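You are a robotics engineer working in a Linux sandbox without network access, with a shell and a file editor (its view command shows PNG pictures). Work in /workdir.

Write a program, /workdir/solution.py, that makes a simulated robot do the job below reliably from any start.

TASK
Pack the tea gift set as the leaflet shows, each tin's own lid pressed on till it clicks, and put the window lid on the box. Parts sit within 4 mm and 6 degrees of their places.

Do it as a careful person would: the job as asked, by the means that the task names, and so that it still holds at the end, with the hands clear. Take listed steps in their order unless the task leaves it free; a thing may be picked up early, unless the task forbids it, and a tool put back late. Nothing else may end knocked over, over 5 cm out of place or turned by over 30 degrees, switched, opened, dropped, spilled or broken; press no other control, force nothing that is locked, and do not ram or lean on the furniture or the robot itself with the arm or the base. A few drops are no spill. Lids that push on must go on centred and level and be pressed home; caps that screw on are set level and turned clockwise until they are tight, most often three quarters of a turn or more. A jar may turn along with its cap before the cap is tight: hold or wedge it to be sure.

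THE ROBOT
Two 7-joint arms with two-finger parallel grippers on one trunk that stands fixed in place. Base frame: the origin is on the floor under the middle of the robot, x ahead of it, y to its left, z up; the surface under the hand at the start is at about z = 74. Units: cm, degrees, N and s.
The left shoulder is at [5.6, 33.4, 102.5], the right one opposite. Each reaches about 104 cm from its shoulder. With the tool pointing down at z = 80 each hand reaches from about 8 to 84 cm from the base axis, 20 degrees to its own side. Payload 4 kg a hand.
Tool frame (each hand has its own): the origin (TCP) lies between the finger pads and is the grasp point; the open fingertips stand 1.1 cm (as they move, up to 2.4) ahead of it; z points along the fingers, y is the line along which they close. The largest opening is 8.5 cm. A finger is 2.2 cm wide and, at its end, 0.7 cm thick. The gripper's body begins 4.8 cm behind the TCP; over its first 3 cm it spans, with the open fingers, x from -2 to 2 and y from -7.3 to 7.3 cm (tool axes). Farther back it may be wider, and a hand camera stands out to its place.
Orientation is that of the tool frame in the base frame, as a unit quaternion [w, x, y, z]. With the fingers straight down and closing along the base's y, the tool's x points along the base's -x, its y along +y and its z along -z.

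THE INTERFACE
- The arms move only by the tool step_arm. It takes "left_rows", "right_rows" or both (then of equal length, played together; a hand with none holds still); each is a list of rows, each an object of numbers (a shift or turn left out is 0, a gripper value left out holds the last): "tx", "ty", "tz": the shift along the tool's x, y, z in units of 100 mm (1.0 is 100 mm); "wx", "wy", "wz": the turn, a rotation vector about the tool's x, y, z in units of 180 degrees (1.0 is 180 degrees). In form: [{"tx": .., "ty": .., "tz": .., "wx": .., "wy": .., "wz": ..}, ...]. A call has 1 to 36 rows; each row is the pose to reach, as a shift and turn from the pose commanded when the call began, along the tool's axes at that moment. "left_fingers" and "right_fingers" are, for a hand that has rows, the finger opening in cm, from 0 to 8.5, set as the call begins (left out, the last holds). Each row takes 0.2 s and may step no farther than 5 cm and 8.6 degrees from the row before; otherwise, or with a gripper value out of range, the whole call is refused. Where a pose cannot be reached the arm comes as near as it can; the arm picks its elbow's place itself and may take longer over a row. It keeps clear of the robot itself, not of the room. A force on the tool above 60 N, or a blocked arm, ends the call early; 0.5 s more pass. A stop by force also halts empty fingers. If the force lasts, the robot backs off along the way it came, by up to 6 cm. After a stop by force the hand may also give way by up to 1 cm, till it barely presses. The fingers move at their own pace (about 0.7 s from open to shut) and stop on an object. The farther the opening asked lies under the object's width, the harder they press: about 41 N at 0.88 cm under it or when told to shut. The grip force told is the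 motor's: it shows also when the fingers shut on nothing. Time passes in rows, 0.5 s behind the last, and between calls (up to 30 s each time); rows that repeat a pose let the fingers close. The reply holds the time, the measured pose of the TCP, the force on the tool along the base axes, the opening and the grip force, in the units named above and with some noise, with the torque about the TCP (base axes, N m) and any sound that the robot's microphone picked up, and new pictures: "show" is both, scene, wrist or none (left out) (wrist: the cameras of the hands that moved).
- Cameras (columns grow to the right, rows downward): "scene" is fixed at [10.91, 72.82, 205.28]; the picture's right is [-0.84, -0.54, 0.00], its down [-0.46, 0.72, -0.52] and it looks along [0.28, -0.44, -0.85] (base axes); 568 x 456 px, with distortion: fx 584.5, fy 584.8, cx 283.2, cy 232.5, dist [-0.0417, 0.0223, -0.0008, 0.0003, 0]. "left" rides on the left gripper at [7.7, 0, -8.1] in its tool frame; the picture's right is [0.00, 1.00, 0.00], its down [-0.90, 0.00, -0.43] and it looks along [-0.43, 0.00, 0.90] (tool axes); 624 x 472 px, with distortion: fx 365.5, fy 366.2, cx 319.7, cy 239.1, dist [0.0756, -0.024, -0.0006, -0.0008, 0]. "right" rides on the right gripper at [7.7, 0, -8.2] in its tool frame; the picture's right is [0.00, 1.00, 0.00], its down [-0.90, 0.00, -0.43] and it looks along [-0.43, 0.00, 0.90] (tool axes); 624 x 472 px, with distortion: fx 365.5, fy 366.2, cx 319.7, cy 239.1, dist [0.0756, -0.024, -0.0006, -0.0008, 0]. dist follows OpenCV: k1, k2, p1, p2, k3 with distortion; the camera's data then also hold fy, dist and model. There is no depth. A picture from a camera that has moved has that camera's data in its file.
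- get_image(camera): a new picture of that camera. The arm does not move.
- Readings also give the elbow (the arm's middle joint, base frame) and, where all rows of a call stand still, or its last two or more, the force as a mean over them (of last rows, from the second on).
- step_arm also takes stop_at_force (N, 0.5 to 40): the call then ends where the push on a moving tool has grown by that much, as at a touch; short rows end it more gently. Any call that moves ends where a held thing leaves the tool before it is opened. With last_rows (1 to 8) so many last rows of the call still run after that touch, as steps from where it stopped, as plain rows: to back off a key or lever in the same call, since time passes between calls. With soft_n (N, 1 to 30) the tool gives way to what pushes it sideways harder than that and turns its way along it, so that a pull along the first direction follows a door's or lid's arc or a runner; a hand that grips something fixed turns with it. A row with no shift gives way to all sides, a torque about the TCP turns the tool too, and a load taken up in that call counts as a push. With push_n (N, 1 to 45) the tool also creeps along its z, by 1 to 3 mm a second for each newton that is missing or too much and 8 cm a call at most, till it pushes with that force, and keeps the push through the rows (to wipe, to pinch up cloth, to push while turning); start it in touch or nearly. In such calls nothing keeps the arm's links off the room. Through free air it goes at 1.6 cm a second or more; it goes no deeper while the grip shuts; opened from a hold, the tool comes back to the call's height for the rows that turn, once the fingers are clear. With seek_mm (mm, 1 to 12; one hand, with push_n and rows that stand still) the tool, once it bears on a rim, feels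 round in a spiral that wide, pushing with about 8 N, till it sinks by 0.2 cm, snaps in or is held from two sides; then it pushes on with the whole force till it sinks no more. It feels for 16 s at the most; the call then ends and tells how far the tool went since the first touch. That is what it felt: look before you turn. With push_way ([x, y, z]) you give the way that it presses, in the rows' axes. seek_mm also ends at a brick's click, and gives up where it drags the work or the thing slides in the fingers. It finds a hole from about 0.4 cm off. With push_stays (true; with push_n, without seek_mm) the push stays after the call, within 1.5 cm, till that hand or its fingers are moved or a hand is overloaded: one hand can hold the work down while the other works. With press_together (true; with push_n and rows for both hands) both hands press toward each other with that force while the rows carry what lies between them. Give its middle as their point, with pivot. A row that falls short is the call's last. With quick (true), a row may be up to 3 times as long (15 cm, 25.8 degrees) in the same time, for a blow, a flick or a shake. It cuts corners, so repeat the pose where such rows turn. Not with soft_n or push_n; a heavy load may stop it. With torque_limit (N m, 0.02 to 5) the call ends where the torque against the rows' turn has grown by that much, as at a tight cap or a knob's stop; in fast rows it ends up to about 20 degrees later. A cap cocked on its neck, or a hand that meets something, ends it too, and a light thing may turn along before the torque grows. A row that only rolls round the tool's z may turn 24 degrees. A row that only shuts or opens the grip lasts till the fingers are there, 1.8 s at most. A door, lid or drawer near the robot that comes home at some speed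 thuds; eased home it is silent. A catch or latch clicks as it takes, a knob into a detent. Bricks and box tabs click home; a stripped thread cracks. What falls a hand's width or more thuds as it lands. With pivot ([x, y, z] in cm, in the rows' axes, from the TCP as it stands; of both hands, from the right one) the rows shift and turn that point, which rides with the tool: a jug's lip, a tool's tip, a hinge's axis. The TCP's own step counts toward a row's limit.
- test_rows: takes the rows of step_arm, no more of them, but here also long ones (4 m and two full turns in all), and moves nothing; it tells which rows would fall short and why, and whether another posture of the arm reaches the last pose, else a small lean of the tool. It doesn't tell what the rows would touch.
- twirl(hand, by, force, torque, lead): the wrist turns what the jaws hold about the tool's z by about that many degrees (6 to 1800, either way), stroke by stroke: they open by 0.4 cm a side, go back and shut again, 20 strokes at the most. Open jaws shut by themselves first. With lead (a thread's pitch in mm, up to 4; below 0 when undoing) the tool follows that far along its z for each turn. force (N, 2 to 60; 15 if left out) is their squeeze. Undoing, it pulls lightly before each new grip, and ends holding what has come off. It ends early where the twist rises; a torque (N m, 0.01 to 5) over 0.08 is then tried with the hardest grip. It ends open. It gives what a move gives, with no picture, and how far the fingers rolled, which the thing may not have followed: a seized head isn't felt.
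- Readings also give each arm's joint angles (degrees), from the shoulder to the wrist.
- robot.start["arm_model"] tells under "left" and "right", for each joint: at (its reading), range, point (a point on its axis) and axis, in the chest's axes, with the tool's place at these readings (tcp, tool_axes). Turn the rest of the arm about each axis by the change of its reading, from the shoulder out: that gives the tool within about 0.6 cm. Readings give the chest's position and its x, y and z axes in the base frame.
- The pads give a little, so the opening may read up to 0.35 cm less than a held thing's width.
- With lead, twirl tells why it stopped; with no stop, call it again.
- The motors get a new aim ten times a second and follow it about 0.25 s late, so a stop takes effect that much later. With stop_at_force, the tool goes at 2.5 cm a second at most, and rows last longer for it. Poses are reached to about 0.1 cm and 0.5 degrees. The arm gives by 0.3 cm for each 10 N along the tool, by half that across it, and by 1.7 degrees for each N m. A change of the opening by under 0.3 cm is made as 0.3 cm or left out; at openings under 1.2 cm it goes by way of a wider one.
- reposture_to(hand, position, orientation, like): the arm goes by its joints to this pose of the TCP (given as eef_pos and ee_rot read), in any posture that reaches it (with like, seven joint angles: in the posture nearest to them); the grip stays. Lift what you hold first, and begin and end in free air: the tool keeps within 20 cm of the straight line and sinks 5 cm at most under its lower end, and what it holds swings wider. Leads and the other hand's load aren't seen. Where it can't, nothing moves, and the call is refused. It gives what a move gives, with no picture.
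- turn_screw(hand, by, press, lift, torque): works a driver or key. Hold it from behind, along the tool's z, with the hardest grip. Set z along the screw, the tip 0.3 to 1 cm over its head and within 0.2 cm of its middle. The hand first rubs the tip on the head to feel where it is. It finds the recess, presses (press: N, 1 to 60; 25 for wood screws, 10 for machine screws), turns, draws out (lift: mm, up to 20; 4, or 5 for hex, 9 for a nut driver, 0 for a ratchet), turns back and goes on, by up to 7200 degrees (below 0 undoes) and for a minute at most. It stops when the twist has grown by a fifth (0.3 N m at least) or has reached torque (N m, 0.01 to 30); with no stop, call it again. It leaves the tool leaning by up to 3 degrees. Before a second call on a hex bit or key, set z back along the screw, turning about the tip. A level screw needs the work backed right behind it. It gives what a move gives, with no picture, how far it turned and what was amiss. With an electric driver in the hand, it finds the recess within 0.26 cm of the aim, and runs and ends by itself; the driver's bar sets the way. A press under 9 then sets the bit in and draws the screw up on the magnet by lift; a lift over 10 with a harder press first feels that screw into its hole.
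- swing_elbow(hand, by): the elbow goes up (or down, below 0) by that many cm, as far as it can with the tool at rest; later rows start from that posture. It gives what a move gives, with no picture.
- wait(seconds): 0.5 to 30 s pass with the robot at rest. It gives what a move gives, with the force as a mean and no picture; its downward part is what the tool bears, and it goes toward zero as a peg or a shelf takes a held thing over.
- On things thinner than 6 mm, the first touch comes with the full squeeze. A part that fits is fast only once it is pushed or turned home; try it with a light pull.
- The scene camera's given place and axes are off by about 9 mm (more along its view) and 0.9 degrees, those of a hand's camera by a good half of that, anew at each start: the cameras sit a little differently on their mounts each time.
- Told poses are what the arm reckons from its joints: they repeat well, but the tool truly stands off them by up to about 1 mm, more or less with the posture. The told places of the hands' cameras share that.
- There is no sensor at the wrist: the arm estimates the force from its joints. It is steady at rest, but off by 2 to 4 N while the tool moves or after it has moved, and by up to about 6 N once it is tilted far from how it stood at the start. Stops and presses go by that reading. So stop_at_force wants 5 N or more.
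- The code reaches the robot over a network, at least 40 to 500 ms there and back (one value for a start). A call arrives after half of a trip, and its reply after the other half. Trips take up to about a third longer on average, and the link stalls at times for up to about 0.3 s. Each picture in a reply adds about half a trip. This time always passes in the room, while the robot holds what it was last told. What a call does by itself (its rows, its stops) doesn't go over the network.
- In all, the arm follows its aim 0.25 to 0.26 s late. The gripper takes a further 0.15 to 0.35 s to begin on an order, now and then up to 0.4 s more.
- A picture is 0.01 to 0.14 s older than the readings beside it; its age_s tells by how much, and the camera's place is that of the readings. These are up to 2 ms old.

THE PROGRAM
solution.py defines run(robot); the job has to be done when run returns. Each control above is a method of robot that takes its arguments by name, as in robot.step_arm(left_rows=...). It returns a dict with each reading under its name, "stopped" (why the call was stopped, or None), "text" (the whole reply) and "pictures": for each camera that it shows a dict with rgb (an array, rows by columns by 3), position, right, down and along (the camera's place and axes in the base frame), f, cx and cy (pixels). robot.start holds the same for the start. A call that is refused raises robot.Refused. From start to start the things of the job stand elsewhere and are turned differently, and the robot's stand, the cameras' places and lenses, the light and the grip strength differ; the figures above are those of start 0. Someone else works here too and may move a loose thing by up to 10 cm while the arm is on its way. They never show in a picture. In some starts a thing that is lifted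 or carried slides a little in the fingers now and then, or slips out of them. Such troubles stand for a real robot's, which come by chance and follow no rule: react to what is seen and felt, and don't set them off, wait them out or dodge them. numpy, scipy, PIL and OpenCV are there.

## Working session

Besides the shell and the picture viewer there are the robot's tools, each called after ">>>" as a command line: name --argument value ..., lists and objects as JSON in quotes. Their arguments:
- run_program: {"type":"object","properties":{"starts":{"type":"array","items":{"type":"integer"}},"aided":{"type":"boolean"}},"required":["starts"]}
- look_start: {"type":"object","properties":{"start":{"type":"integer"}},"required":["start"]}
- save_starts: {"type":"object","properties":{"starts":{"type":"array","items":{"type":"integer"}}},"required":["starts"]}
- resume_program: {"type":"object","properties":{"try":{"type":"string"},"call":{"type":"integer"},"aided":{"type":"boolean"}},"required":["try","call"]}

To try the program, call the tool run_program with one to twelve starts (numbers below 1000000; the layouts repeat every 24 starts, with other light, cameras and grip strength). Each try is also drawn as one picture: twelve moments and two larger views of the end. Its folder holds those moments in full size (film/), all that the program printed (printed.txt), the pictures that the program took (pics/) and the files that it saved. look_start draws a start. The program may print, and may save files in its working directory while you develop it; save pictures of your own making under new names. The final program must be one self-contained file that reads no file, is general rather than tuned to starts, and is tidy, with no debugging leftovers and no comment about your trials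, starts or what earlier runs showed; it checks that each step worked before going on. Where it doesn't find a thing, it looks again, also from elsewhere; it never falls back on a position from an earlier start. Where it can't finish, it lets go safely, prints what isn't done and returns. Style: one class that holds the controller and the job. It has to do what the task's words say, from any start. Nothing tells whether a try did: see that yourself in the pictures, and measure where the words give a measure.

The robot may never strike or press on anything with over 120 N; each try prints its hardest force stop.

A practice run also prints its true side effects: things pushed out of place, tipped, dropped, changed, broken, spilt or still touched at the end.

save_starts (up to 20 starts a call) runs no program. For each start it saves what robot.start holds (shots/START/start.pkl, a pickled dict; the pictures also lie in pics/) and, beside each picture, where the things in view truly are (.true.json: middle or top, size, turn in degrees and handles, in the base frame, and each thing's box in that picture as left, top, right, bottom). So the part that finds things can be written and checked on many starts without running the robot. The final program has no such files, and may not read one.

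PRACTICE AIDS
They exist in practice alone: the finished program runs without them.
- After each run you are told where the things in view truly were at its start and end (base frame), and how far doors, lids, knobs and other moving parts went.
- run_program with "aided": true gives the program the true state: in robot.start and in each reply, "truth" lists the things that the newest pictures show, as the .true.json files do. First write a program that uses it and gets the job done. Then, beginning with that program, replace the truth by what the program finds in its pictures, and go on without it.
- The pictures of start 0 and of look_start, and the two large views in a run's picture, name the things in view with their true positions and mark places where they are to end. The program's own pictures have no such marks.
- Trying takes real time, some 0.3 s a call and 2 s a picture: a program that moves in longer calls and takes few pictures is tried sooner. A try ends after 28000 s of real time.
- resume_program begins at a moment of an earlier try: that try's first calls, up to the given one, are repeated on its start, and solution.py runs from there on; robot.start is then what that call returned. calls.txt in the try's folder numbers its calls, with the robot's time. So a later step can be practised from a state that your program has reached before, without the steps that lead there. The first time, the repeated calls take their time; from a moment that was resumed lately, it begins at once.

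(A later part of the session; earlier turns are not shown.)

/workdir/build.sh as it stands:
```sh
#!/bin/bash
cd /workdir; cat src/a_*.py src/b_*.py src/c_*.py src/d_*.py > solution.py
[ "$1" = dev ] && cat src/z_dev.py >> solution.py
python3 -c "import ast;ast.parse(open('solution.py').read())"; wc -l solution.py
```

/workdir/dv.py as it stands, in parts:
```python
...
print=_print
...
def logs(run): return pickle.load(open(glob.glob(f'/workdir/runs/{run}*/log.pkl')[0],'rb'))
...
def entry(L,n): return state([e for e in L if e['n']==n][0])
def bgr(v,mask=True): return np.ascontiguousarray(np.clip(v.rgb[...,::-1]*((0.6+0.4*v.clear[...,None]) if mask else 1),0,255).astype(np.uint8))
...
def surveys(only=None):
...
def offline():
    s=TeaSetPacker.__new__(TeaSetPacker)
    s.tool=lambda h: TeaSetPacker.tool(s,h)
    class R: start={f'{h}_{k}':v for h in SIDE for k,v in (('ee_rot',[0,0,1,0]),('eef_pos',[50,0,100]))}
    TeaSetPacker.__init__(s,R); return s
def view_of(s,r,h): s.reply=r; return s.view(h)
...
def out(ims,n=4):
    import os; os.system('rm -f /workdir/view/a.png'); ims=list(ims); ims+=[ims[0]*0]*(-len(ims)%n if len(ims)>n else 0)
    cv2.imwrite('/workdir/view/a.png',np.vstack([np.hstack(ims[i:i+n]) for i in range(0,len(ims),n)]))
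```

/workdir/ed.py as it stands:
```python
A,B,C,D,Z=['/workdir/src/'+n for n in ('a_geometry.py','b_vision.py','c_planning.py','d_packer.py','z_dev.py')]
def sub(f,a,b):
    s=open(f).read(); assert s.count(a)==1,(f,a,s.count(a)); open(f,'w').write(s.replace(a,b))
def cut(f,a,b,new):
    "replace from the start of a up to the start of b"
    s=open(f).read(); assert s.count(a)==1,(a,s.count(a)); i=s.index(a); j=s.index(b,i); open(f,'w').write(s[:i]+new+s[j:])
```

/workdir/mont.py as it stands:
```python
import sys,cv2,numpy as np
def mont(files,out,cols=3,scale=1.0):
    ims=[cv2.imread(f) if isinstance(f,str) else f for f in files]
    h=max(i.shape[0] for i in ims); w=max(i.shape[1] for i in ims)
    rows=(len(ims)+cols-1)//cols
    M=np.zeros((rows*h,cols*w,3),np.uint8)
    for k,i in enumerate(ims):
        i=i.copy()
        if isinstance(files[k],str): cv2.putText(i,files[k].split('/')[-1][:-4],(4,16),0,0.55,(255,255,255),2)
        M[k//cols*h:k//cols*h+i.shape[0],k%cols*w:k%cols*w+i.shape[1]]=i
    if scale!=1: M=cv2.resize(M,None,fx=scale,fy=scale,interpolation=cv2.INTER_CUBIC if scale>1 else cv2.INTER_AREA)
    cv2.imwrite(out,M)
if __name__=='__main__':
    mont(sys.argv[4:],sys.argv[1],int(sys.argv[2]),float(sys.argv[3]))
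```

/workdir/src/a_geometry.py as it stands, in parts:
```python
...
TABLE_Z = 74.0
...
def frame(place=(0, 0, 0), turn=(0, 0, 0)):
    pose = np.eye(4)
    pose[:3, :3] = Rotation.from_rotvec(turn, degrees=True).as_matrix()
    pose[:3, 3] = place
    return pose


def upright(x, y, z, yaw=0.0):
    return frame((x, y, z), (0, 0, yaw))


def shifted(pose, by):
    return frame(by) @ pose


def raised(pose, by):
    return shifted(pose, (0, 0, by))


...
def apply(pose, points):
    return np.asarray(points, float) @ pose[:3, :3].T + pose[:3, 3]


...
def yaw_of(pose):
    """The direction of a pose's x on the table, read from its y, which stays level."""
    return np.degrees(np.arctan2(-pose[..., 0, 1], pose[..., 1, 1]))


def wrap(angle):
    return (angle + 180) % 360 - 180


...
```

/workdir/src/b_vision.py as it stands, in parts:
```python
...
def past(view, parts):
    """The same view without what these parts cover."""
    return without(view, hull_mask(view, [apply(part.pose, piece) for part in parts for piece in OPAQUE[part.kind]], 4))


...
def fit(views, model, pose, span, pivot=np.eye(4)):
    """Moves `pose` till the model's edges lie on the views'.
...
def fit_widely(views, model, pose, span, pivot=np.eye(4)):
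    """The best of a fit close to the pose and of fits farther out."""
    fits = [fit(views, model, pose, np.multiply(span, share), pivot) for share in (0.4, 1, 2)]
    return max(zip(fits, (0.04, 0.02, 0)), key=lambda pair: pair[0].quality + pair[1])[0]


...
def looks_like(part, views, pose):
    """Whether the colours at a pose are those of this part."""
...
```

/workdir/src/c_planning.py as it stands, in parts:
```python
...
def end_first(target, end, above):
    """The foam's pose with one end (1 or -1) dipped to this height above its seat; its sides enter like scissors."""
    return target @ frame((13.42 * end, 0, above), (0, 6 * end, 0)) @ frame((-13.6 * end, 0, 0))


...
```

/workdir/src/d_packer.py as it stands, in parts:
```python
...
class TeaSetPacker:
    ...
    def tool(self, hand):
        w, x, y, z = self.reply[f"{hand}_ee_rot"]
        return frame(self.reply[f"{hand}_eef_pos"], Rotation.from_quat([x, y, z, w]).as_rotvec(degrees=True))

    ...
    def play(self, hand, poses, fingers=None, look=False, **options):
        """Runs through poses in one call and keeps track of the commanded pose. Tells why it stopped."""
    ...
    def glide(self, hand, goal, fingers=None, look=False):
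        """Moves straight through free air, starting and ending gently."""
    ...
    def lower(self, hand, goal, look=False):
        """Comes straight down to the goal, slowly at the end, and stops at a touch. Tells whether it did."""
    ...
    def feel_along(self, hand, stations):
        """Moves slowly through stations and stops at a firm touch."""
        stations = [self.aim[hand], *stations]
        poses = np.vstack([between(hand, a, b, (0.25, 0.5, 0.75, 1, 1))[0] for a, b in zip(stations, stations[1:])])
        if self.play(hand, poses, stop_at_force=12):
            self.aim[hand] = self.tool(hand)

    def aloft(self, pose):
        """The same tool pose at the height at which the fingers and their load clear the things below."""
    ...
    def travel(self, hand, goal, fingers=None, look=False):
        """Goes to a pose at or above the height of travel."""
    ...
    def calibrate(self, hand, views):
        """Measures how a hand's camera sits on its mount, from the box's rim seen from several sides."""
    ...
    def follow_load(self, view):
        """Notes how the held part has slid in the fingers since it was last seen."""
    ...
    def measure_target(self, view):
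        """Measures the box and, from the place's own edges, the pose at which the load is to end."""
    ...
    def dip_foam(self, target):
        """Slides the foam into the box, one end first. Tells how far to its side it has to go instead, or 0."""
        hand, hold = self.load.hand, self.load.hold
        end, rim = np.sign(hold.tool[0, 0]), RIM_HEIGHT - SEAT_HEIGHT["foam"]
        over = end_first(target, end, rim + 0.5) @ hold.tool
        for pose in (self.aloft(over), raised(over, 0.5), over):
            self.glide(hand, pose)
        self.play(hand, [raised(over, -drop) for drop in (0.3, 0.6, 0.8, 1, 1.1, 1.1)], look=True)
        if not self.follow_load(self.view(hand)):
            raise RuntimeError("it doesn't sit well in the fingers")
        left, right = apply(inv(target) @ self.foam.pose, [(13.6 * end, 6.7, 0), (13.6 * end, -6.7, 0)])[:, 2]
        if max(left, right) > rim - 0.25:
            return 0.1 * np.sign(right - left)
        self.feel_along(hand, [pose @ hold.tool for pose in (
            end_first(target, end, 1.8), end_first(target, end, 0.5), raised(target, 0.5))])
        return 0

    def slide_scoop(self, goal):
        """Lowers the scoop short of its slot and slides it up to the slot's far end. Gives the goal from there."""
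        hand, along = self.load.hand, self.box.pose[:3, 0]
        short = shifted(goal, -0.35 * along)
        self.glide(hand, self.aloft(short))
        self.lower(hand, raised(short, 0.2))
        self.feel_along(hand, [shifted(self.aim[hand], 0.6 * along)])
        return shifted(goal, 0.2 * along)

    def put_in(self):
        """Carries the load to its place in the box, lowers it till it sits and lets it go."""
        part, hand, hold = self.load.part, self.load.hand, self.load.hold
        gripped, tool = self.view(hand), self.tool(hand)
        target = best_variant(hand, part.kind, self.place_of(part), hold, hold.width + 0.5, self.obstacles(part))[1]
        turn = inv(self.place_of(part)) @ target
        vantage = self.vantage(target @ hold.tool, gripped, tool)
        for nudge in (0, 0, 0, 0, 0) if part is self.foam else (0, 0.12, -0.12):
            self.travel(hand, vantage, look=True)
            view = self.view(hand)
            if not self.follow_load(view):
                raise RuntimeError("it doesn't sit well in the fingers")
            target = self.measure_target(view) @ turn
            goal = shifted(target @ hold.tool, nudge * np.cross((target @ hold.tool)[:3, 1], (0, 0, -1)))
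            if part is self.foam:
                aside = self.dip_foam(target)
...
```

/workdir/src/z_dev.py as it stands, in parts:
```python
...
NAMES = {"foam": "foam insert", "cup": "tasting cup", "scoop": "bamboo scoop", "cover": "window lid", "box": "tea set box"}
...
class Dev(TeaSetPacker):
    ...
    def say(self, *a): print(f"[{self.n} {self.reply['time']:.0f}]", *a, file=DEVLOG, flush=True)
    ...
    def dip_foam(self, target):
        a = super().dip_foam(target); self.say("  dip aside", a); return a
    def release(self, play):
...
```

```bash
cd /workdir && sed -n 1,75p runs/036_start142/dev.txt | cut -c1-230
```

```text
[13 48] calib left [ 0.46  0.11 -0.06  0.02 -0.78 -0.08  0.09] [-0.02 -0.02  0.  ] dyaw 0.1 tilt 0.0/0
[26 92] calib right [ 0.15  0.55  1.26 -0.01 -0.09 -0.74 -0.09] [-0.14  0.    0.  ] dyaw 0.2 tilt 0.0/0
[26 92] STOCK box [-0.07 -0.    0.  ] dyaw 0.1 tilt 0.0/0 missing [] lost None
[26 92] TAKE foam insert left tilt 21 lean [0. 0. 0.] from [64.51 43.78 74.  ] cost 5.3
[29 120]   note foam insert q 1.00 [ 0.05 -0.03  0.  ] tilt 0.0 take 
[32 128]   load q 1.00 moved [ 0.    0.16 -0.  ] [ 0.1 -0.   0.6] | fit [ 0.02 -0.02 -0.01] dyaw -0.3 tilt 0.2/0 | before [ 0.05 -0.17 -0.  ] dyaw -0.9 tilt 0.3/0 gap 5.76
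[34 137]   load q 0.99 moved [-0.09 -0.07  0.03] [ 0.   0.2 -0.2] | fit [-0.03  0.02  0.06] dyaw -0.2 tilt 0.1/1 | before [-0.05 -0.09  0.03] dyaw 0.0 tilt 0.0/1 gap 5.76
[34 137]   target box-true [-0.03 -0.03  0.  ] dyaw 0.2 tilt 0.0/0 | local [0. 0.] | local-true 
[38 144]   load q 1.00 moved [ 0.06 -0.04 -0.  ] [-1.3 -2.6 -0.5] | fit [0.01 0.07 0.06] dyaw 0.0 tilt 3.7/3 | before [0.03 0.06 0.07] dyaw 0.4 tilt 6.1/3 gap 5.64
[38 144]   dip aside 0.1
[40 147]   load q 1.00 moved [ 0.01 -0.02 -0.01] [-0.1 -0.1 -0.6] | fit [-0.01  0.04  0.  ] dyaw -0.1 tilt 3.0/3 | before [0.01 0.03 0.01] dyaw 0.6 tilt 2.8/3 gap 5.53
[40 147]   target box-true [-0.04 -0.04  0.  ] dyaw 0.2 tilt 0.0/0 | local [0. 0.] | local-true 
[44 154]   load q 1.00 moved [ 0.1  -0.06  0.01] [-1.  -2.7  0.4] | fit [0.   0.09 0.02] dyaw -0.3 tilt 3.5/3 | before [0.06 0.09 0.01] dyaw -0.8 tilt 6.0/3 gap 5.53
[44 154]   dip aside 0.1
[46 158]   load q 1.00 moved [ 0.    0.   -0.01] [ 0.1 -0.1 -0.5] | fit [-0.04  0.12  0.02] dyaw -0.4 tilt 5.7/6 | before [-0.04  0.12  0.02] dyaw 0.1 tilt 5.6/6 gap 5.43
[46 158]   target box-true [ 0.06 -0.01  0.  ] dyaw 0.2 tilt 0.0/0 | local [0. 0.] | local-true 
[50 164]   load q 1.00 moved [ 0.03 -0.08  0.  ] [-1.4 -2.2  0.9] | fit [0.03 0.04 0.02] dyaw 0.3 tilt 3.6/3 | before [ 0.06 -0.01  0.02] dyaw -0.6 tilt 5.6/3 gap 5.47
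[50 164]   dip aside 0.1
[52 168]   load q 1.00 moved [ 0.08  0.05 -0.04] [-0.3 -0.4  0.1] | fit [-0.01  0.01 -0.02] dyaw -0.5 tilt 8.9/9 | before [0.01 0.1  0.01] dyaw -0.6 tilt 8.4/9 gap 5.47
[52 168]   target box-true [ 0.09 -0.05  0.  ] dyaw 0.2 tilt 0.0/0 | local [0. 0.] | local-true 
[56 175]   load q 1.00 moved [ 0.02 -0.03 -0.01] [-0.  -0.7  0.2] | fit [-0.   -0.    0.03] dyaw -0.3 tilt 4.6/4 | before [ 0.02 -0.02  0.04] dyaw -0.5 tilt 5.3/4 gap 5.43
[56 175]   dip aside -0.1
[58 178]   load q 1.00 moved [ 0.01 -0.04  0.03] [-0.1  0.2  0. ] | fit [0.   0.09 0.05] dyaw -0.4 tilt 9.5/10 | before [0.04 0.07 0.01] dyaw -0.4 tilt 9.6/10 gap 5.53
[58 178]   target box-true [ 0.07 -0.01  0.  ] dyaw 0.2 tilt 0.0/0 | local [0. 0.] | local-true 
[62 185]   load q 1.00 moved [ 0.01 -0.05  0.02] [-0.4 -0.4 -0.2] | fit [-0.02  0.11  0.01] dyaw 0.3 tilt 4.9/5 | before [ 0.02  0.08 -0.  ] dyaw 0.4 tilt 5.4/5 gap 5.47
[62 185]   dip aside -0.1
!! foam insert: it doesn't go into its place
[65 198]     left at [56.2  39.12 77.2 ] e [ 0.02 -0.    0.43] F [1.2, 0.3, 2.1] ): touch 
[66 200]   SET DOWN foam insert [56.2  39.13 77.2 ] heading 130 [-32.8, 49.8, -29.6, 95.5, 15.6, 38.0, 50.5]
[85 248] STOCK box [0.01 0.   0.  ] dyaw 0.0 tilt 0.0/0 missing [] lost ('foam insert', array([57.11, 39.11, 74.  ]), np.float64(0.0))
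[85 248] TAKE foam insert left tilt 21 lean [0. 0. 0.] from [57.11 39.11 74.  ] cost 5.2
[87 282]   note foam insert q 1.00 [ 0.04 -0.01  0.  ] tilt 0.0 take 
[90 290]   load q 0.98 moved [-0.03  0.12 -0.  ] [0.1 0.3 0.5] | fit [-0.02 -0.04 -0.  ] dyaw 0.0 tilt 0.3/1 | before [ 0.   -0.16  0.  ] dyaw -0.5 tilt 0.1/1 gap 5.72
[92 298]   load q 1.00 moved [-0.07 -0.07  0.01] [-0.4 -0.2 -0.3] | fit [ 0.02  0.11 -0.  ] dyaw -0.3 tilt 0.5/1 | before [ 0.01  0.01 -0.02] dyaw 0.0 tilt 0.1/1 gap 5.72
[92 298]   target box-true [ 0.05 -0.02  0.  ] dyaw 0.1 tilt 0.0/0 | local [0. 0.] | local-true 
[96 305]   load q 1.00 moved [ 0.02 -0.   -0.03] [-1.  -2.3 -0.5] | fit [0.02 0.1  0.06] dyaw -0.3 tilt 3.9/3 | before [-0.02  0.1   0.09] dyaw 0.1 tilt 6.1/3 gap 5.6
[96 305]   dip aside 0.1
[98 308]   load q 1.00 moved [ 0.04 -0.01  0.03] [-0.1 -0.1 -0.2] | fit [-0.02  0.02  0.03] dyaw -0.7 tilt 2.9/3 | before [ 0.02  0.05 -0.  ] dyaw -0.5 tilt 2.7/3 gap 5.6
[98 308]   target box-true [ 0.07 -0.01  0.  ] dyaw 0.2 tilt 0.0/0 | local [0. 0.] | local-true 
[102 315]   load q 1.00 moved [ 0.12 -0.09  0.02] [-1.4 -2.5  0. ] | fit [-0.04  0.1   0.03] dyaw 0.4 tilt 3.9/3 | before [0.06 0.11 0.02] dyaw 0.3 tilt 6.0/3 gap 5.53
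[102 315]   dip aside 0.1
[104 319]   load q 1.00 moved [ 0.07  0.   -0.01] [ 0.1 -0.5 -0. ] | fit [-0.06  0.13  0.05] dyaw -0.2 tilt 5.9/6 | before [-0.02  0.16  0.06] dyaw -0.2 tilt 5.6/6 gap 5.57
[104 319]   target box-true [ 0.05 -0.01  0.  ] dyaw 0.2 tilt 0.0/0 | local [0. 0.] | local-true 
[108 325]   load q 1.00 moved [ 0.07 -0.06  0.02] [-1.3 -2.3  0.1] | fit [ 0.04  0.1  -0.04] dyaw -0.3 tilt 3.9/4 | before [ 0.07  0.09 -0.06] dyaw -0.5 tilt 6.0/4 gap 5.43
[108 325]   dip aside 0.1
[110 329]   load q 0.99 moved [ 0.   -0.03 -0.01] [-0.2 -0.3  0.6] | fit [0.02 0.11 0.05] dyaw -0.5 tilt 9.0/9 | before [0.04 0.08 0.06] dyaw -1.0 tilt 8.7/9 gap 5.53
[110 329]   target box-true [ 0.09 -0.03  0.  ] dyaw 0.2 tilt 0.0/0 | local [0. 0.] | local-true 
[114 336]   load q 0.98 moved [ 0.03 -0.01  0.02] [-0.5 -0.7 -0.1] | fit [-0.04  0.01  0.  ] dyaw -0.1 tilt 4.8/5 | before [-0.03  0.02 -0.02] dyaw -0.1 tilt 5.5/5 gap 5.47
[114 336]   dip aside 0.1
[116 339]   load q 0.99 moved [-0.03  0.03 -0.01] [ 0.3  0.3 -0.1] | fit [-0.05  0.03 -0.02] dyaw -0.6 tilt 9.3/10 | before [-0.07  0.04 -0.01] dyaw -0.6 tilt 9.7/10 gap 5.53
[116 339]   target box-true [ 0.06 -0.02  0.  ] dyaw 0.2 tilt 0.0/0 | local [0. 0.] | local-true 
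[120 346]   load q 0.98 moved [-0.03  0.01  0.  ] [ 0.2 -0.1 -0.2] | fit [0.01 0.06 0.04] dyaw 0.0 tilt 5.3/5 | before [-0.01  0.04  0.03] dyaw 0.3 tilt 5.4/5 gap 5.47
[120 346]   dip aside -0.1
!! foam insert: it doesn't go into its place
[123 360]     left at [56.27 39.03 77.09] e [ 0.11 -0.07  0.37] F [0.9, -0.2, 3.0] ): touch 
[124 362]   SET DOWN foam insert [56.25 39.08 77.06] heading 130 [-24.7, 47.2, -16.9, 95.4, 0.8, 37.4, 62.5]
[143 412] STOCK box [ 0.   -0.01  0.  ] dyaw 0.0 tilt 0.0/0 missing [] lost ('foam insert', array([57.14, 39.1 , 74.  ]), np.float64(0.0))
[143 412] TAKE foam insert left tilt 21 lean [0. 0. 0.] from [57.14 39.1  74.  ] cost 5.2
[145 445]   note foam insert q 1.00 [0.03 0.   0.  ] tilt 0.0 take 
[148 453]   load q 1.00 moved [ 0.01  0.09 -0.  ] [-0.2  0.4  0.4] | fit [ 0.08 -0.03  0.  ] dyaw -0.4 tilt 0.2/0 | before [ 0.06 -0.13  0.  ] dyaw -0.8 tilt 0.3/0 gap 5.72
[150 461]   load q 1.00 moved [-0.11 -0.05  0.03] [-0.2 -0.1 -0.3] | fit [-0.03  0.05 -0.03] dyaw -0.2 tilt 0.2/1 | before [-0.08 -0.06 -0.06] dyaw 0.1 tilt 0.2/1 gap 5.72
[150 461]   target box-true [ 0.06 -0.    0.  ] dyaw 0.1 tilt 0.0/0 | local [0. 0.] | local-true 
[154 468]   load q 1.00 moved [ 0.03  0.02 -0.  ] [-0.3 -0.9 -0.3] | fit [0.03 0.08 0.02] dyaw -0.1 tilt 5.1/4 | before [0.02 0.11 0.02] dyaw 0.2 tilt 6.0/4 gap 5.68
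[155 472]   dip aside 0
[156 474]     left at [41.59 -2.43 77.33] e [ 0.09 -0.03  0.38] F [-0.2, -0.9, 1.7] : touch 
[156 474]   load q 1.00 moved [-0.03 -0.08 -0.01] [-0.2  0.2 -0.1] | fit [0.02 0.15 0.01] dyaw -0.1 tilt 0.4/1 | before [0.05 0.08 0.02] dyaw -0.0 tilt 0.2/1 gap 5.68
[157 476] TAKE jasmine tin right tilt 7 lean [0. 0. 0.] from [65.87 -0.04 74.  ] cost 5.5
[161 492]   note jasmine tin q 0.76 [0.07 0.03 0.  ] tilt 0.0 take 
[164 499]   load q 0.77 moved [ 0.03  0.06 -0.07] [-0.  0.  0.] | fit [ 0.    0.05 -0.07] tilt 0.1/0 | before [ 0.04 -0.01  0.  ] tilt 0.1/0 gap 5.0
[166 504]   load q 0.74 moved [ 0.   -0.   -0.09] [ 0.  0. -0.] | fit [-0.09  0.04 -0.15] tilt 0.2/0 | before [-0.09  0.01  0.01] tilt 0.2/0 gap 5.0
[166 504]   note jasmine tin q 1.00  tilt 0.0 measure_target 
[166 504]   target box-true [0.05 0.03 0.  ] dyaw -0.1 tilt 0.0/0 | local [-0.01  0.01] | local-true [-0.05  0.03  0.  ] dyaw -0.1 tilt 0.0/0
[168 510]     right at [50.07  1.25 79.69] e [-0.    0.05  0.36] F [-3.8, -1.2, 4.2]  
[168 510]   load q 0.90 moved [0.05 0.   0.02] [ 0.  0. -0.] | fit [-0.1   0.12 -0.04] tilt 0.1/0 | before [-0.09  0.04  0.01] tilt 0.1/0 gap 5.0
[169 512]     right at [50.07  1.24 79.7 ] e [-0.    0.04  0.37] F [-1.8, 0.0, 0.2]  
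```

```bash
cd /workdir && for f in runs/02[0-6]*/dev.txt runs/031*/dev.txt runs/036*/dev.txt; do echo -n "$(basename $(dirname $f) | sed s/start//): "; grep ' dip ' $f | sed 's/.*dip \(aside \)\?//; s/ T .*//' | tr '\n' '|'; echo; done
```

```text
020_102: 3.04 3.04|
020_104: 
020_105: 3.05 3.04|
020_107: 2.92 2.94|
020_108: 
020_110: 2.97 2.97|
021_104: 3.00 3.00|
021_108: 2.96 2.95|
021_111: 2.95 2.94|
021_112: 3.09 3.10|
021_113: 2.91 2.92|
021_114: 2.99 3.00|
021_115: 3.07 3.08|
021_116: 3.80 3.18|2.99 2.93|
022_117: 3.00 3.02|
022_118: 3.15 3.15|
022_119: 3.07 3.16|
022_120: 2.94 3.09|
022_121: 
022_122: 3.07 3.10|
022_123: 2.96 2.99|
022_124: 3.05 3.08|
022_125: 3.07 3.00|
022_126: 2.92 2.99|
022_127: 3.02 3.03|
022_128: 3.05 3.04|
025_121: 2.89 2.97|
025_128: 
025_221: 2.93 3.01|
025_225: 3.00 3.02|
025_227: 3.04 3.12|
025_235: 2.98 2.96|
026_128: 3.05 3.04|
026_129: 3.08 3.06|
026_134: 2.94 2.98|
026_138: 2.89 2.95|
031_133: 3.10 3.14|
031_135: 3.28 3.16|
031_136: 2.90 2.93|
031_137: 3.05 3.02|
036_139: 0|
036_140: 0|
036_141: 0|
036_142: 0.1|0.1|0.1|-0.1|-0.1|0.1|0.1|0.1|0.1|-0.1|0|
036_143: 0|
036_144: 0|
036_145: 0|
036_146: 0|
```

```bash
cd /workdir && cat > t23.py <<'E'
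from dv import *
L=logs(sys.argv[1]); ims=[]
for n in map(int,sys.argv[2:]):
    s,v=entry(L,n); ok=s.follow_load(v); hold=s.load.hold
    end=np.sign(hold.tool[0,0])
    box=fit_widely([past(v,[s.foam])],'box',s.box.pose,(0.5,0.5,0,0,0,2))
    c=apply(inv(box.pose)@s.foam.pose,[(13.6*end,6.7,0),(13.6*end,-6.7,0),(0,0,0)])
    print(n,'q',round(box.quality,2),'corners in box frame',c.round(2).tolist(),'box moved',(inv(s.box.pose)@box.pose)[:2,3], round(yaw_of(inv(s.box.pose)@box.pose),2), s.reply[s.load.hand+'_ft_torque'])
    im=bgr(v,False); ims.append(im)
out(ims,2)
E
python3 t23.py 036_start142 38 44 50 56 62 96 102 108 114 120 154; python3 t23.py 036_start142 38 50 56 154 >/dev/null
```

```text
38 q 0.0 corners in box frame [[13.49, 6.64, 3.78], [13.46, -6.75, 4.1], [-0.1, 0.0, 4.76]] box moved [ 0. -0.] -0.0 [0.19, -0.17, -0.03]
44 q 0.0 corners in box frame [[13.54, 6.8, 3.9], [13.66, -6.6, 4.14], [0.03, -0.01, 4.82]] box moved [ 0. -0.] 0.0 [0.12, 0.07, -0.04]
50 q 0.0 corners in box frame [[13.42, 7.08, 3.87], [13.69, -6.31, 4.16], [-0.02, 0.14, 4.83]] box moved [ 0. -0.] -0.0 [0.11, 0.18, 0.02]
56 q 0.0 corners in box frame [[13.42, 7.15, 3.86], [13.54, -6.25, 3.84], [-0.07, 0.33, 4.93]] box moved [-0. -0.] 0.0 [-0.41, 0.23, 0.13]
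62 q 0.0 corners in box frame [[13.48, 6.93, 3.86], [13.49, -6.47, 3.83], [-0.06, 0.21, 5.02]] box moved [0. 0.] 0.0 [-0.35, 0.25, 0.04]
96 q 0.0 corners in box frame [[13.55, 6.52, 3.74], [13.46, -6.87, 3.99], [-0.07, -0.06, 4.76]] box moved [0. 0.] -0.0 [0.14, -0.04, -0.14]
102 q 0.0 corners in box frame [[13.54, 6.75, 3.81], [13.6, -6.64, 4.23], [-0.01, 0.02, 4.84]] box moved [-0.  0.] 0.0 [0.1, -0.12, -0.02]
108 q 0.0 corners in box frame [[13.5, 6.98, 3.84], [13.62, -6.42, 4.12], [-0.01, 0.18, 4.86]] box moved [0. 0.] -0.0 [-0.22, 0.26, 0.09]
114 q 0.0 corners in box frame [[13.54, 6.93, 3.85], [13.47, -6.47, 3.89], [-0.05, 0.3, 5.01]] box moved [0. 0.] 0.0 [-0.23, 0.02, 0.08]
120 q 0.0 corners in box frame [[13.41, 7.2, 3.78], [13.42, -6.2, 3.73], [-0.12, 0.47, 5.04]] box moved [-0. -0.] 0.0 [-0.38, 0.02, 0.1]
154 q 0.0 corners in box frame [[13.43, 6.69, 3.56], [13.37, -6.71, 3.67], [-0.15, 0.05, 4.82]] box moved [ 0. -0.] -0.0 [0.26, -0.11, -0.14]
```

```bash
cd /workdir && cat resume.py; cat e2.py | head -30; sed -n 30,40p runs/036_start142/calls.txt | cut -c1-150
```

```text
"""usage: resume.py RUN N exp.py -> solution.py that restores the packer's state at picture N and runs exp(self)"""
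import sys,base64,zlib,subprocess,pickle,glob
run,n,exp=sys.argv[1],int(sys.argv[2]),sys.argv[3]
L=pickle.load(open(glob.glob(f'/workdir/runs/{run}*/log.pkl')[0],'rb'))
st=[e for e in L if e['n']==n][0]['state']
subprocess.run(['./build.sh','dev'])
open('solution.py','a').write(f'''
import base64,zlib
{open(exp).read()}
def run(robot):
    global DEVLOG
    DEVLOG = open("dev.txt", "w")
    packer = Dev(robot)
    vars(packer).update(pickle.loads(zlib.decompress(base64.b64decode({base64.b64encode(zlib.compress(st))!r}))))
    try:
        exp(packer)
    except Exception:
        traceback.print_exc(file=__import__("sys").stdout)
    pickle.dump(packer.log, open("log.pkl", "wb"))
''')
def exp(self):
    todo = {"jasmine lid": (0.3, 0.3), "rose lid": (0.2, -0.1), "scoop": None, "window lid": (0.3, 0.6), "cup 2": None}
    normal, measure, slide = dict(LEDGE_HEIGHT), self.measure_target, self.slide_scoop
    def measure_target(view):
        part = self.load.part; LEDGE_HEIGHT.update(normal)
        if part.name == "cup 2" and todo.pop("cup 2", 1) is None:
            self.move_box(shifted(self.box.pose, (3, -4, 0)))
        t = measure(view)
        if todo.get(part.name):
            LEDGE_HEIGHT[part.kind] = 99; self.say("SAB", part.name)
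            return shifted(t, (*todo.pop(part.name), 0))
        return t
    def slide_scoop(goal):
        if todo.pop("scoop", 1) is None:
            LEDGE_HEIGHT["scoop"] = 99; self.say("SAB scoop")
            goal = shifted(goal, -0.5 * self.box.pose[:3, 0]); self.glide(self.load.hand, self.aloft(goal)); return goal
        return slide(goal)
    self.measure_target, self.slide_scoop = measure_target, slide_scoop
    self.survey = lambda: None
    self.run()
30 122.0 s step_arm
31 126.2 s step_arm
32 128.4 s step_arm
33 130.3 s step_arm
34 136.9 s step_arm
35 139.2 s step_arm
36 140.4 s step_arm
37 141.6 s step_arm
38 143.6 s step_arm
39 145.2 s step_arm
40 147.2 s step_arm
```

```bash
cd /workdir && sed -i 's/    packer = Dev(robot)/    packer = LAST.packer = Dev(robot)/' resume.py && cat > e3.py <<'E'
def exp(self):
    part, hand, hold = self.load.part, self.load.hand, self.load.hold
    self.play(hand, [self.aim[hand]], look=True)
    view = self.view(hand); self.follow_load(view)
    target = self.measure_target(view)
    target = min([target, target @ upright(0, 0, 0, 180)], key=lambda t: abs(wrap(yaw_of(t) - yaw_of(part.pose))))
    end, rim = np.sign(hold.tool[0, 0]), 3.6
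    for short, side in ((0.6, 0), (0.6, 0.12), (0.6, -0.12), (0.3, 0), (0.6, 0.24), (0.6, -0.24), (0.15, 0), (0, 0), (-0.15, 0)):
        t = target @ frame((-short * end, side, 0))
        over = end_first(t, end, rim + 0.5) @ hold.tool
        for pose in (self.aloft(over), raised(over, 0.5), over):
            self.glide(hand, pose)
        self.play(hand, [raised(over, -drop) for drop in (0.3, 0.6, 0.8, 1, 1.1, 1.1)], look=True)
        self.follow_load(self.view(hand))
        c = apply(inv(target) @ self.foam.pose, [(13.6 * end, 6.7, 0), (13.6 * end, -6.7, 0)])
        print(short, side, c.round(2).tolist(), self.reply[hand + "_ft_torque"], [(t["centre"], t["yaw"]) for t in self.reply["truth"] if "box" in t["name"]])
        self.glide(hand, raised(self.aim[hand], 2))
E
python3 resume.py 036_start142 34 e3.py
```

```text
1498 solution.py
```

>>> resume_program --try "036_start142" --call 34 --aided true

```text
start 142: the program ran to its end; ended at 202 s after 46 calls; force stops 0; side effects: tea insert is still touched; picture: runs/037_start142/film.png
truly, at the start (base frame, cm): tea set box middle [40.8, -3.0, 76.0], turned -137.0 degrees; foam insert middle [64.5, 43.8, 75.2], turned 9.0 degrees; jasmine tea tin middle [65.9, -0.1, 76.6], turned 76.0 degrees; oolong tea tin middle [44.9, 27.0, 76.6], turned -90.0 degrees; rose tea tin middle [89.2, -22.5, 76.6], turned -87.0 degrees; smoked tea tin middle [71.7, 20.3, 76.6], turned 45.0 degrees; tasting cup middle [61.4, 8.2, 75.9], turned 100.0 degrees; tasting cup middle [62.3, -14.4, 75.9], turned 10.0 degrees; tasting cup middle [62.0, 16.0, 75.9], turned -21.0 degrees; bamboo scoop middle [44.7, -30.2, 74.9], turned 148.0 degrees; window lid middle [65.3, -45.4, 77.2], turned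 10.0 degrees; jasmine tin lid middle [62.8, 25.5, 74.6], turned 136.0 degrees; oolong tin lid middle [72.0, -11.0, 74.6], turned 40.0 degrees; rose tin lid middle [71.5, 9.6, 74.6], turned -61.0 degrees; smoked tin lid middle [68.8, -24.9, 74.6], turned 138.0 degrees
truly, at the end (base frame, cm): tea set box middle [40.7, -3.3, 76.0], turned -137.0 degrees; foam insert middle [40.7, -3.2, 82.0], turned -137.0 degrees; jasmine tea tin middle [65.9, -0.1, 76.6], turned 76.0 degrees; oolong tea tin middle [44.9, 27.0, 76.6], turned -90.0 degrees; rose tea tin middle [89.2, -22.5, 76.6], turned -87.0 degrees; smoked tea tin middle [71.7, 20.3, 76.6], turned 45.0 degrees; tasting cup middle [61.4, 8.2, 75.9], turned 100.0 degrees; tasting cup middle [62.3, -14.4, 75.9], turned 10.0 degrees; tasting cup middle [62.0, 16.0, 75.9], turned -21.0 degrees; bamboo scoop middle [44.7, -30.2, 74.9], turned 148.0 degrees; window lid middle [65.3, -45.4, 77.2], turned 10.0 degrees; jasmine tin lid middle [62.8, 25.5, 74.6], turned 136.0 degrees; oolong tin lid middle [72.0, -11.0, 74.6], turned 40.0 degrees; rose tin lid middle [71.5, 9.6, 74.6], turned -61.0 degrees; smoked tin lid middle [68.8, -24.9, 74.6], turned 138.0 degrees
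0.6 0 [[12.89, 6.46, 3.22], [12.72, -6.94, 3.43]] [0.06, -0.08, 0.06] [([40.7, -3.0, 76.0], -137.0)]
0.6 0.12 [[12.95, 6.79, 3.47], [13.04, -6.6, 3.87]] [0.16, 0.0, -0.14] [([40.7, -3.0, 76.0], -137.0)]
0.6 -0.12 [[12.83, 6.61, 3.0], [12.91, -6.79, 3.11]] [-0.05, -0.04, 0.08] [([40.7, -3.0, 76.0], -137.0)]
0.3 0 [[13.12, 6.73, 3.16], [13.11, -6.67, 3.2]] [0.17, -0.02, 0.09] [([40.7, -3.3, 76.0], -136.0)]
0.6 0.24 [[12.86, 6.77, 3.17], [12.72, -6.63, 3.3]] [0.11, -0.08, -0.11] [([40.7, -3.3, 76.0], -136.0)]
0.6 -0.24 [[12.77, 6.72, 2.97], [13.02, -6.67, 3.0]] [0.09, 0.0, 0.02] [([40.7, -3.3, 76.0], -137.0)]
0.15 0 [[13.26, 6.7, 3.02], [13.29, -6.7, 3.01]] [0.05, -0.25, 0.04] [([40.7, -3.3, 76.0], -137.0)]
0 0 [[13.4, 6.76, 3.01], [13.45, -6.64, 3.1]] [0.05, -0.08, 0.08] [([40.7, -3.3, 76.0], -137.0)]
-0.15 0 [[13.53, 6.76, 2.99], [13.59, -6.64, 3.03]] [-0.06, -0.11, 0.12] [([40.7, -3.3, 76.0], -137.0)]
```

```bash
cd /workdir && python3 - <<'E'
from ed import *
sub(D,'''"""Slides the foam into the box, one end first. Tells how far to its side it has to go instead, or 0."""''','''"""Slides the foam into the box, one end first. Tells whether that end got past the rim."""''')
sub(D,'''        left, right = apply(inv(target) @ self.foam.pose, [(13.6 * end, 6.7, 0), (13.6 * end, -6.7, 0)])[:, 2]
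        if max(left, right) > rim - 0.25:
            return 0.1 * np.sign(right - left)
''','''        corners = apply(inv(target) @ self.foam.pose, [(13.6 * end, 6.7, 0), (13.6 * end, -6.7, 0)])
        if corners[:, 2].max() > rim - 0.25:
            return False
''')
sub(D,'''raised(target, 0.5))])
        return 0
''','''raised(target, 0.5))])
        return True
''')
cut(D,'''        for nudge in (0, 0, 0, 0, 0) if''','''            self.follow_load(self.view(hand))
            if part.pose[2, 3] - target''','''        for nudge in (0, 0.12, -0.12, 0.24, -0.24)[:5 if part is self.foam else 3]:
            self.travel(hand, vantage, look=True)
            view = self.view(hand)
            if not self.follow_load(view):
                raise RuntimeError("it doesn't sit well in the fingers")
            target = self.measure_target(view) @ turn
            across = target[:3, 1] if part is self.foam else np.cross((target @ hold.tool)[:3, 1], (0, 0, -1))
            tried = shifted(target, nudge * across)
            if part is self.foam:
                if not self.dip_foam(tried):
                    continue
            elif part is self.scoop:
                tried = self.slide_scoop(tried)
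            else:
                self.glide(hand, self.aloft(tried @ hold.tool))
            self.lower(hand, raised(tried @ hold.tool, -0.35), look=True)
''')
cut(D,'''    def slide_scoop(self, goal):''','''    def put_in(self):''','''    def slide_scoop(self, target):
        """Lowers the scoop short of its slot and slides it up to the slot's far end. Gives the target from there."""
        hand, along = self.load.hand, self.box.pose[:3, 0]
        short = shifted(target @ self.load.hold.tool, -0.35 * along)
        self.glide(hand, self.aloft(short))
        self.lower(hand, raised(short, 0.2))
        self.feel_along(hand, [shifted(self.aim[hand], 0.6 * along)])
        return shifted(target, 0.2 * along)

''')
sub(Z,'self.say("  dip aside", a)','self.say("  dip in", a, apply(inv(target) @ self.foam.pose, [(13.6, 6.7, 0), (13.6, -6.7, 0), (-13.6, 6.7, 0), (-13.6, -6.7, 0)])[:, 2])')
E
cat > e4.py <<'E'
def exp(self):
    self.play(self.load.hand, [self.aim[self.load.hand]], look=True)
    self.put_in()
E
python3 resume.py 036_start142 32 e4.py; sed -n '/def put_in/,/def release/p' src/d_packer.py
```

```text
1496 solution.py
    def put_in(self):
        """Carries the load to its place in the box, lowers it till it sits and lets it go."""
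        part, hand, hold = self.load.part, self.load.hand, self.load.hold
        gripped, tool = self.view(hand), self.tool(hand)
        target = best_variant(hand, part.kind, self.place_of(part), hold, hold.width + 0.5, self.obstacles(part))[1]
        turn = inv(self.place_of(part)) @ target
        vantage = self.vantage(target @ hold.tool, gripped, tool)
        for nudge in (0, 0.12, -0.12, 0.24, -0.24)[:5 if part is self.foam else 3]:
            self.travel(hand, vantage, look=True)
            view = self.view(hand)
            if not self.follow_load(view):
                raise RuntimeError("it doesn't sit well in the fingers")
            target = self.measure_target(view) @ turn
            across = target[:3, 1] if part is self.foam else np.cross((target @ hold.tool)[:3, 1], (0, 0, -1))
            tried = shifted(target, nudge * across)
            if part is self.foam:
                if not self.dip_foam(tried):
                    continue
            elif part is self.scoop:
                tried = self.slide_scoop(tried)
            else:
                self.glide(hand, self.aloft(tried @ hold.tool))
            self.lower(hand, raised(tried @ hold.tool, -0.35), look=True)
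            self.follow_load(self.view(hand))
            if part.pose[2, 3] - target[2, 3] < 0.4 * LEDGE_HEIGHT[part.kind]:
                self.release(0.5)
                part.pose = target
                return
        raise RuntimeError("it doesn't go into its place")

    def release(self, play):
```

>>> resume_program --try "036_start142" --call 32 --aided true

```text
start 142: the program ran to its end; ended at 152 s after 10 calls; force stops 0; side effects: none; picture: runs/038_start142/film.png
truly, at the start (base frame, cm): tea set box middle [40.8, -3.0, 76.0], turned -137.0 degrees; foam insert middle [64.5, 43.8, 75.2], turned 9.0 degrees; jasmine tea tin middle [65.9, -0.1, 76.6], turned 76.0 degrees; oolong tea tin middle [44.9, 27.0, 76.6], turned -90.0 degrees; rose tea tin middle [89.2, -22.5, 76.6], turned -87.0 degrees; smoked tea tin middle [71.7, 20.3, 76.6], turned 45.0 degrees; tasting cup middle [61.4, 8.2, 75.9], turned 100.0 degrees; tasting cup middle [62.3, -14.4, 75.9], turned 10.0 degrees; tasting cup middle [62.0, 16.0, 75.9], turned -21.0 degrees; bamboo scoop middle [44.7, -30.2, 74.9], turned 148.0 degrees; window lid middle [65.3, -45.4, 77.2], turned 10.0 degrees; jasmine tin lid middle [62.8, 25.5, 74.6], turned 136.0 degrees; oolong tin lid middle [72.0, -11.0, 74.6], turned 40.0 degrees; rose tin lid middle [71.5, 9.6, 74.6], turned -61.0 degrees; smoked tin lid middle [68.8, -24.9, 74.6], turned 138.0 degrees
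truly, at the end (base frame, cm): tea set box middle [40.7, -3.2, 76.0], turned -136.0 degrees; foam insert middle [40.7, -3.1, 75.6], turned -137.0 degrees; jasmine tea tin middle [65.9, -0.1, 76.6], turned 76.0 degrees; oolong tea tin middle [44.9, 27.0, 76.6], turned -90.0 degrees; rose tea tin middle [89.2, -22.5, 76.6], turned -87.0 degrees; smoked tea tin middle [71.7, 20.3, 76.6], turned 45.0 degrees; tasting cup middle [61.4, 8.2, 75.9], turned 100.0 degrees; tasting cup middle [62.3, -14.4, 75.9], turned 10.0 degrees; tasting cup middle [62.0, 16.0, 75.9], turned -21.0 degrees; bamboo scoop middle [44.7, -30.2, 74.9], turned 148.0 degrees; window lid middle [65.3, -45.4, 77.2], turned 10.0 degrees; jasmine tin lid middle [62.8, 25.5, 74.6], turned 136.0 degrees; oolong tin lid middle [72.0, -11.0, 74.6], turned 40.0 degrees; rose tin lid middle [71.5, 9.6, 74.6], turned -61.0 degrees; smoked tin lid middle [68.8, -24.9, 74.6], turned 138.0 degrees
```

```bash
cd /workdir && cut -c1-200 runs/038_start142/dev.txt; grep -n -A12 'DROP' runs/036_start143/dev.txt | cut -c1-200 | head -50; grep -B7 DROP runs/036_start141/dev.txt | cut -c1-200
```

```text
[35 138]   load q 1.00 moved [-0.09  0.08  0.05] [-0.   0.1  0.4] | fit [ 0.02  0.02 -0.02] dyaw 0.3 tilt 0.1/1 | before [-0.1   0.02 -0.06] dyaw -0.1 tilt 0.1/1 gap 5.76
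[35 138]   target box-true [-0.03 -0.02  0.  ] dyaw 0.2 tilt 0.0/0 | local [0. 0.] | local-true 
[39 145]   load q 1.00 moved [ 0.   -0.   -0.01] [-0.1 -0.3 -0. ] | fit [-0.03  0.07 -0.01] dyaw 0.2 tilt 5.6/5 | before [-0.03  0.06  0.  ] dyaw 0.2 tilt 5.9/5 gap 5.76
[40 148]   dip in True [3.01 3.   5.83 5.81]
[41 150]     left at [41.58 -2.51 77.41] e [ 0.03 -0.07  0.5 ] F [-0.2, -2.1, 1.5] : touch 
[41 150]   load q 1.00 moved [ 0.01  0.01 -0.03] [-0.1 -0.4  0. ] | fit [0.02 0.   0.01] dyaw 0.1 tilt 0.2/1 | before [0.01 0.01 0.04] dyaw 0.1 tilt 0.5/1 gap 5.72
39:[89 337]   DROP [('rose tea tin', [50.5, -26.5, 76.6], 0)]
40-[89 337]     right at [ 50.28 -26.71  86.58] e [ 0.05 -0.01  0.02] F [1.6, -2.0, -3.3] ): the held thing left the tool; the commanded pose is now the measured one 
41-!! rose tin: it slipped out of the fingers
42-[107 392] STOCK box [-0.23 -0.    0.  ] dyaw 0.1 tilt 0.0/0 missing [] lost ('rose tin', array([ 50.2, -26.5,  74. ]), np.float64(0.0))
43-[107 392] TAKE rose tin right tilt 0 lean [0. 0. 0.] from [ 50.2 -26.5  74. ] cost 4.3
44-[109 430]   note rose tin q 0.83 [-0.02  0.01  0.  ] tilt 0.0 take 
45-[112 438]   load q 0.63 moved [-0.05  0.06 -0.03] [ 0. -0. -0.] | fit [-0.3  -0.06 -0.03] tilt 0.1/0 | before [-0.22 -0.09  0.  ] tilt 0.1/0 gap 4.97
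46:[113 440]   DROP [('rose tea tin', [50.5, -26.4, 76.6], 0)]
47-[113 440]     right at [ 50.11 -26.51  86.55] e [-0.07 -0.02  0.04] F [1.5, -0.6, -2.5] ): the held thing left the tool; the commanded pose is now the measured one 
48-!! rose tin: it slipped out of the fingers
49-[131 493] STOCK box [-0.21  0.23  0.  ] dyaw -0.0 tilt 0.0/0 missing [] lost ('rose tin', array([ 50.2, -26.4,  74. ]), np.float64(0.0))
50-[131 493] TAKE rose tin right tilt 0 lean [0. 0. 0.] from [ 50.2 -26.4  74. ] cost 4.3
51-[133 531]   note rose tin q 0.81 [ 0.02 -0.07  0.  ] tilt 0.0 take 
52-[136 539]   load q 0.62 moved [-0.03  0.07 -0.01] [-0.  0.  0.] | fit [-0.3   0.   -0.01] tilt 0.0/0 | before [-0.24 -0.04  0.  ] tilt 0.0/0 gap 4.91
53-[138 544]   load q 0.74 moved [ 0.03  0.02 -0.01] [-0.  0. -0.] | fit [-0.29 -0.07 -0.08] tilt 0.2/0 | before [-0.28 -0.09 -0.05] tilt 0.2/0 gap 4.91
54-[138 544]   note rose tin q 1.00  tilt 0.0 measure_target 
55-[138 544]   target box-true [-0.28 -0.1   0.  ] dyaw 0.5 tilt 0.0/0 | local [ 0.03 -0.  ] | local-true [-0.25 -0.01  0.  ] dyaw -0.5 tilt 0.0/0
56-[140 550]     right at [61.04 -6.04 79.46] e [0.06 0.02 0.34] F [1.1, -1.8, 1.6]  
57-[140 550]   load q 0.60 moved [0.02 0.02 0.  ] [-0. -0.  0.] | fit [-0.3  -0.06 -0.02] tilt 0.0/0 | before [-0.28 -0.07 -0.01] tilt 0.0/0 gap 4.91
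58-[141 553]     right at [61.05 -6.05 79.46] e [0.07 0.01 0.34] F [2.0, -2.2, -2.5]  
[59 217]   target box-true [ 0.03 -0.16  0.  ] dyaw -0.4 tilt 0.0/0 | local [ 0.01 -0.02] | local-true [ 0.04 -0.08  0.  ] dyaw -0.4 tilt 0.0/0
[61 224]     left at [58.02  0.12 79.69] e [0.09 0.02 0.32] F [-1.4, 0.2, 3.7]  
[61 224]   load q 0.72 moved [0.05 0.02 0.05] [ 0.  0. -0.] | fit [ 0.02 -0.12 -0.07] tilt 0.1/0 | before [-0.03 -0.1  -0.03] tilt 0.1/0 gap 4.91
[62 227]     left at [58.02  0.12 79.7 ] e [0.09 0.02 0.33] F [-1.1, 0.1, -0.4]  
[62 227] TAKE rose tin right tilt 0 lean [0. 0. 0.] from [ 66.37 -12.56  74.  ] cost 4.5
[65 238]   note rose tin q 0.77 [0.02 0.04 0.  ] tilt 0.0 take 
[68 245]   load q 0.65 moved [-0.06 -0.03 -0.08] [0. 0. 0.] | fit [ 0.05  0.03 -0.08] tilt 0.0/0 | before [0.07 0.09 0.  ] tilt 0.0/0 gap 4.91
[69 247]   DROP [('rose tea tin', [66.3, -12.6, 76.6], 0)]
```

```bash
cd /workdir && grep -l 'lid: it slipped' runs/*/dev.txt; grep -h DROP runs/02[0-6]*/dev.txt runs/036*/dev.txt | cut -c1-150; ./build.sh dev; time python3 t15.py 1.5,1.5,1.5 139 140 141 142 143 144 145 146; python3 t15.py 0.55,0.55,0.55,1.0 139 140 141 142 143 144 145 146
```

```text
runs/022_start122/dev.txt
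runs/022_start126/dev.txt
[32 118]   DROP [('foam insert', [50.2, 39.1, 75.2], 0)]
[58 192]   DROP [('oolong tea tin', [62.2, 21.5, 76.6], 0)]
[224 606]   DROP [('window lid', [55.5, -49.8, 77.2], 0)]
[89 308]   DROP [('oolong tin lid', [53.9, -24.5, 74.6], 0)]
[245 733]   DROP [('window lid', [62.7, -50.7, 77.2], 0)]
[69 247]   DROP [('rose tea tin', [66.3, -12.6, 76.6], 0)]
[89 337]   DROP [('rose tea tin', [50.5, -26.5, 76.6], 0)]
[113 440]   DROP [('rose tea tin', [50.5, -26.4, 76.6], 0)]
1496 solution.py
1.5,1.5,1.5 good 8
036_start145 ['oolong tin e0.1 q0.51']
036_start143 ['oolong tin e0.3 q0.54', 'smoked tin MISSING']
036_start142 ['rose tin MISSING']
0.55,0.55,0.55,1.0 good 5
real	2m26.401s
user	4m14.473s
sys	0m1.033s
```

```bash
cd /workdir && cat > t24.py <<'E'
"usage: t24.py gain,blur start... : quality of each tin/lid fit from the true place in the overview pictures"
from dv import *
def name_of(p): return NAMES.get(p.kind) or (f"{p.tea} tea tin" if p.kind=="tin" else f"{p.tea} tin lid")
g,blur=map(float,sys.argv[1].split(',')); ims=[]
for name,S,T in surveys([int(a) for a in sys.argv[2:]]):
    if len(S)<2: continue
    s=offline(); views=[]
    for h in S:
        R=S[h]
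        for r in R:
            p=r['pictures'][h]; im=p['rgb'].astype(np.float32)
            if blur: im=cv2.GaussianBlur(im,(0,0),blur)
            p['rgb']=np.clip(im*g,0,255).astype(np.uint8)
        V=[view_of(s,r,h) for r in R]
        it=iter(V[4:]); s.look_at=lambda *a: next(it)
        s.calibrate(h,V[:4]); views+=V[:4]
    line=name+' '+str({h:v.tolist() for h,v in s.table_rgb.items()})
    for p in [*s.tins.values(),*s.lids.values(),s.cups[0],s.scoop]:
        t=[t for t in T if t['name']==name_of(p)][0]
        f=fit(views,p.kind,upright(*t['centre'][:2],TABLE_Z,t['yaw']),(1,1,0,0,0,0))
        line+=f" | {f.quality:.2f}{'' if looks_like(p,views,f.pose) else '!'}"
    print(line,flush=True)
E
python3 t24.py 0.55,1 142 143 145; python3 t24.py 1,0 139 140 141 142 143 144 145 146
```

```text
036_start145 {'left': [48, 54, 65], 'right': [39, 44, 51]} | 0.62 | 0.54 | 0.67 | 0.60 | 0.88 | 0.66 | 0.74 | 0.67 | 0.80 | 0.79
036_start143 {'left': [49, 57, 68], 'right': [48, 53, 64]} | 0.63 | 0.55 | 0.59 | 0.47 | 0.61 | 0.76 | 0.55 | 0.77 | 0.76 | 0.88
036_start142 {'left': [57, 65, 71], 'right': [53, 62, 69]} | 0.57 | 0.56 | 0.51 | 0.58 | 0.73 | 0.83 | 0.58 | 0.80 | 0.92 | 0.90
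036_start146 {'left': [87, 99, 117], 'right': [82, 94, 112]} | 0.75 | 0.66 | 0.74 | 0.73 | 0.80 | 0.92 | 0.82 | 0.90 | 0.93 | 0.95
036_start145 {'left': [92, 104, 124], 'right': [73, 81, 91]} | 0.68 | 0.64 | 0.73 | 0.64 | 0.99 | 0.72 | 0.95 | 0.77 | 0.83 | 0.81
036_start144 {'left': [89, 104, 113], 'right': [83, 104, 131]} | 0.67 | 0.76 | 0.76 | 0.71 | 0.83 | 0.96 | 0.89 | 0.98 | 0.96 | 0.88
036_start143 {'left': [95, 105, 126], 'right': [87, 98, 120]} | 0.65 | 0.60 | 0.63 | 0.57 | 0.72 | 0.76 | 0.73 | 0.93 | 0.77 | 0.90
036_start142 {'left': [107, 121, 138], 'right': [97, 114, 127]} | 0.64 | 0.67 | 0.60 | 0.69 | 0.83 | 0.92 | 0.79 | 0.95 | 0.95 | 0.92
036_start141 {'left': [86, 103, 124], 'right': [78, 94, 115]} | 0.76 | 0.87 | 0.68 | 0.68 | 0.91 | 0.82 | 0.90 | 0.87 | 0.91 | 0.97
036_start140 {'left': [79, 93, 113], 'right': [96, 112, 129]} | 0.70 | 0.69 | 0.73 | 0.71 | 0.98 | 0.86 | 0.95 | 0.98 | 0.96 | 0.87
036_start139 {'left': [71, 84, 98], 'right': [91, 105, 124]} | 0.69 | 0.69 | 0.75 | 0.62 | 0.82 | 0.90 | 0.84 | 0.93 | 0.98 | 0.94
```

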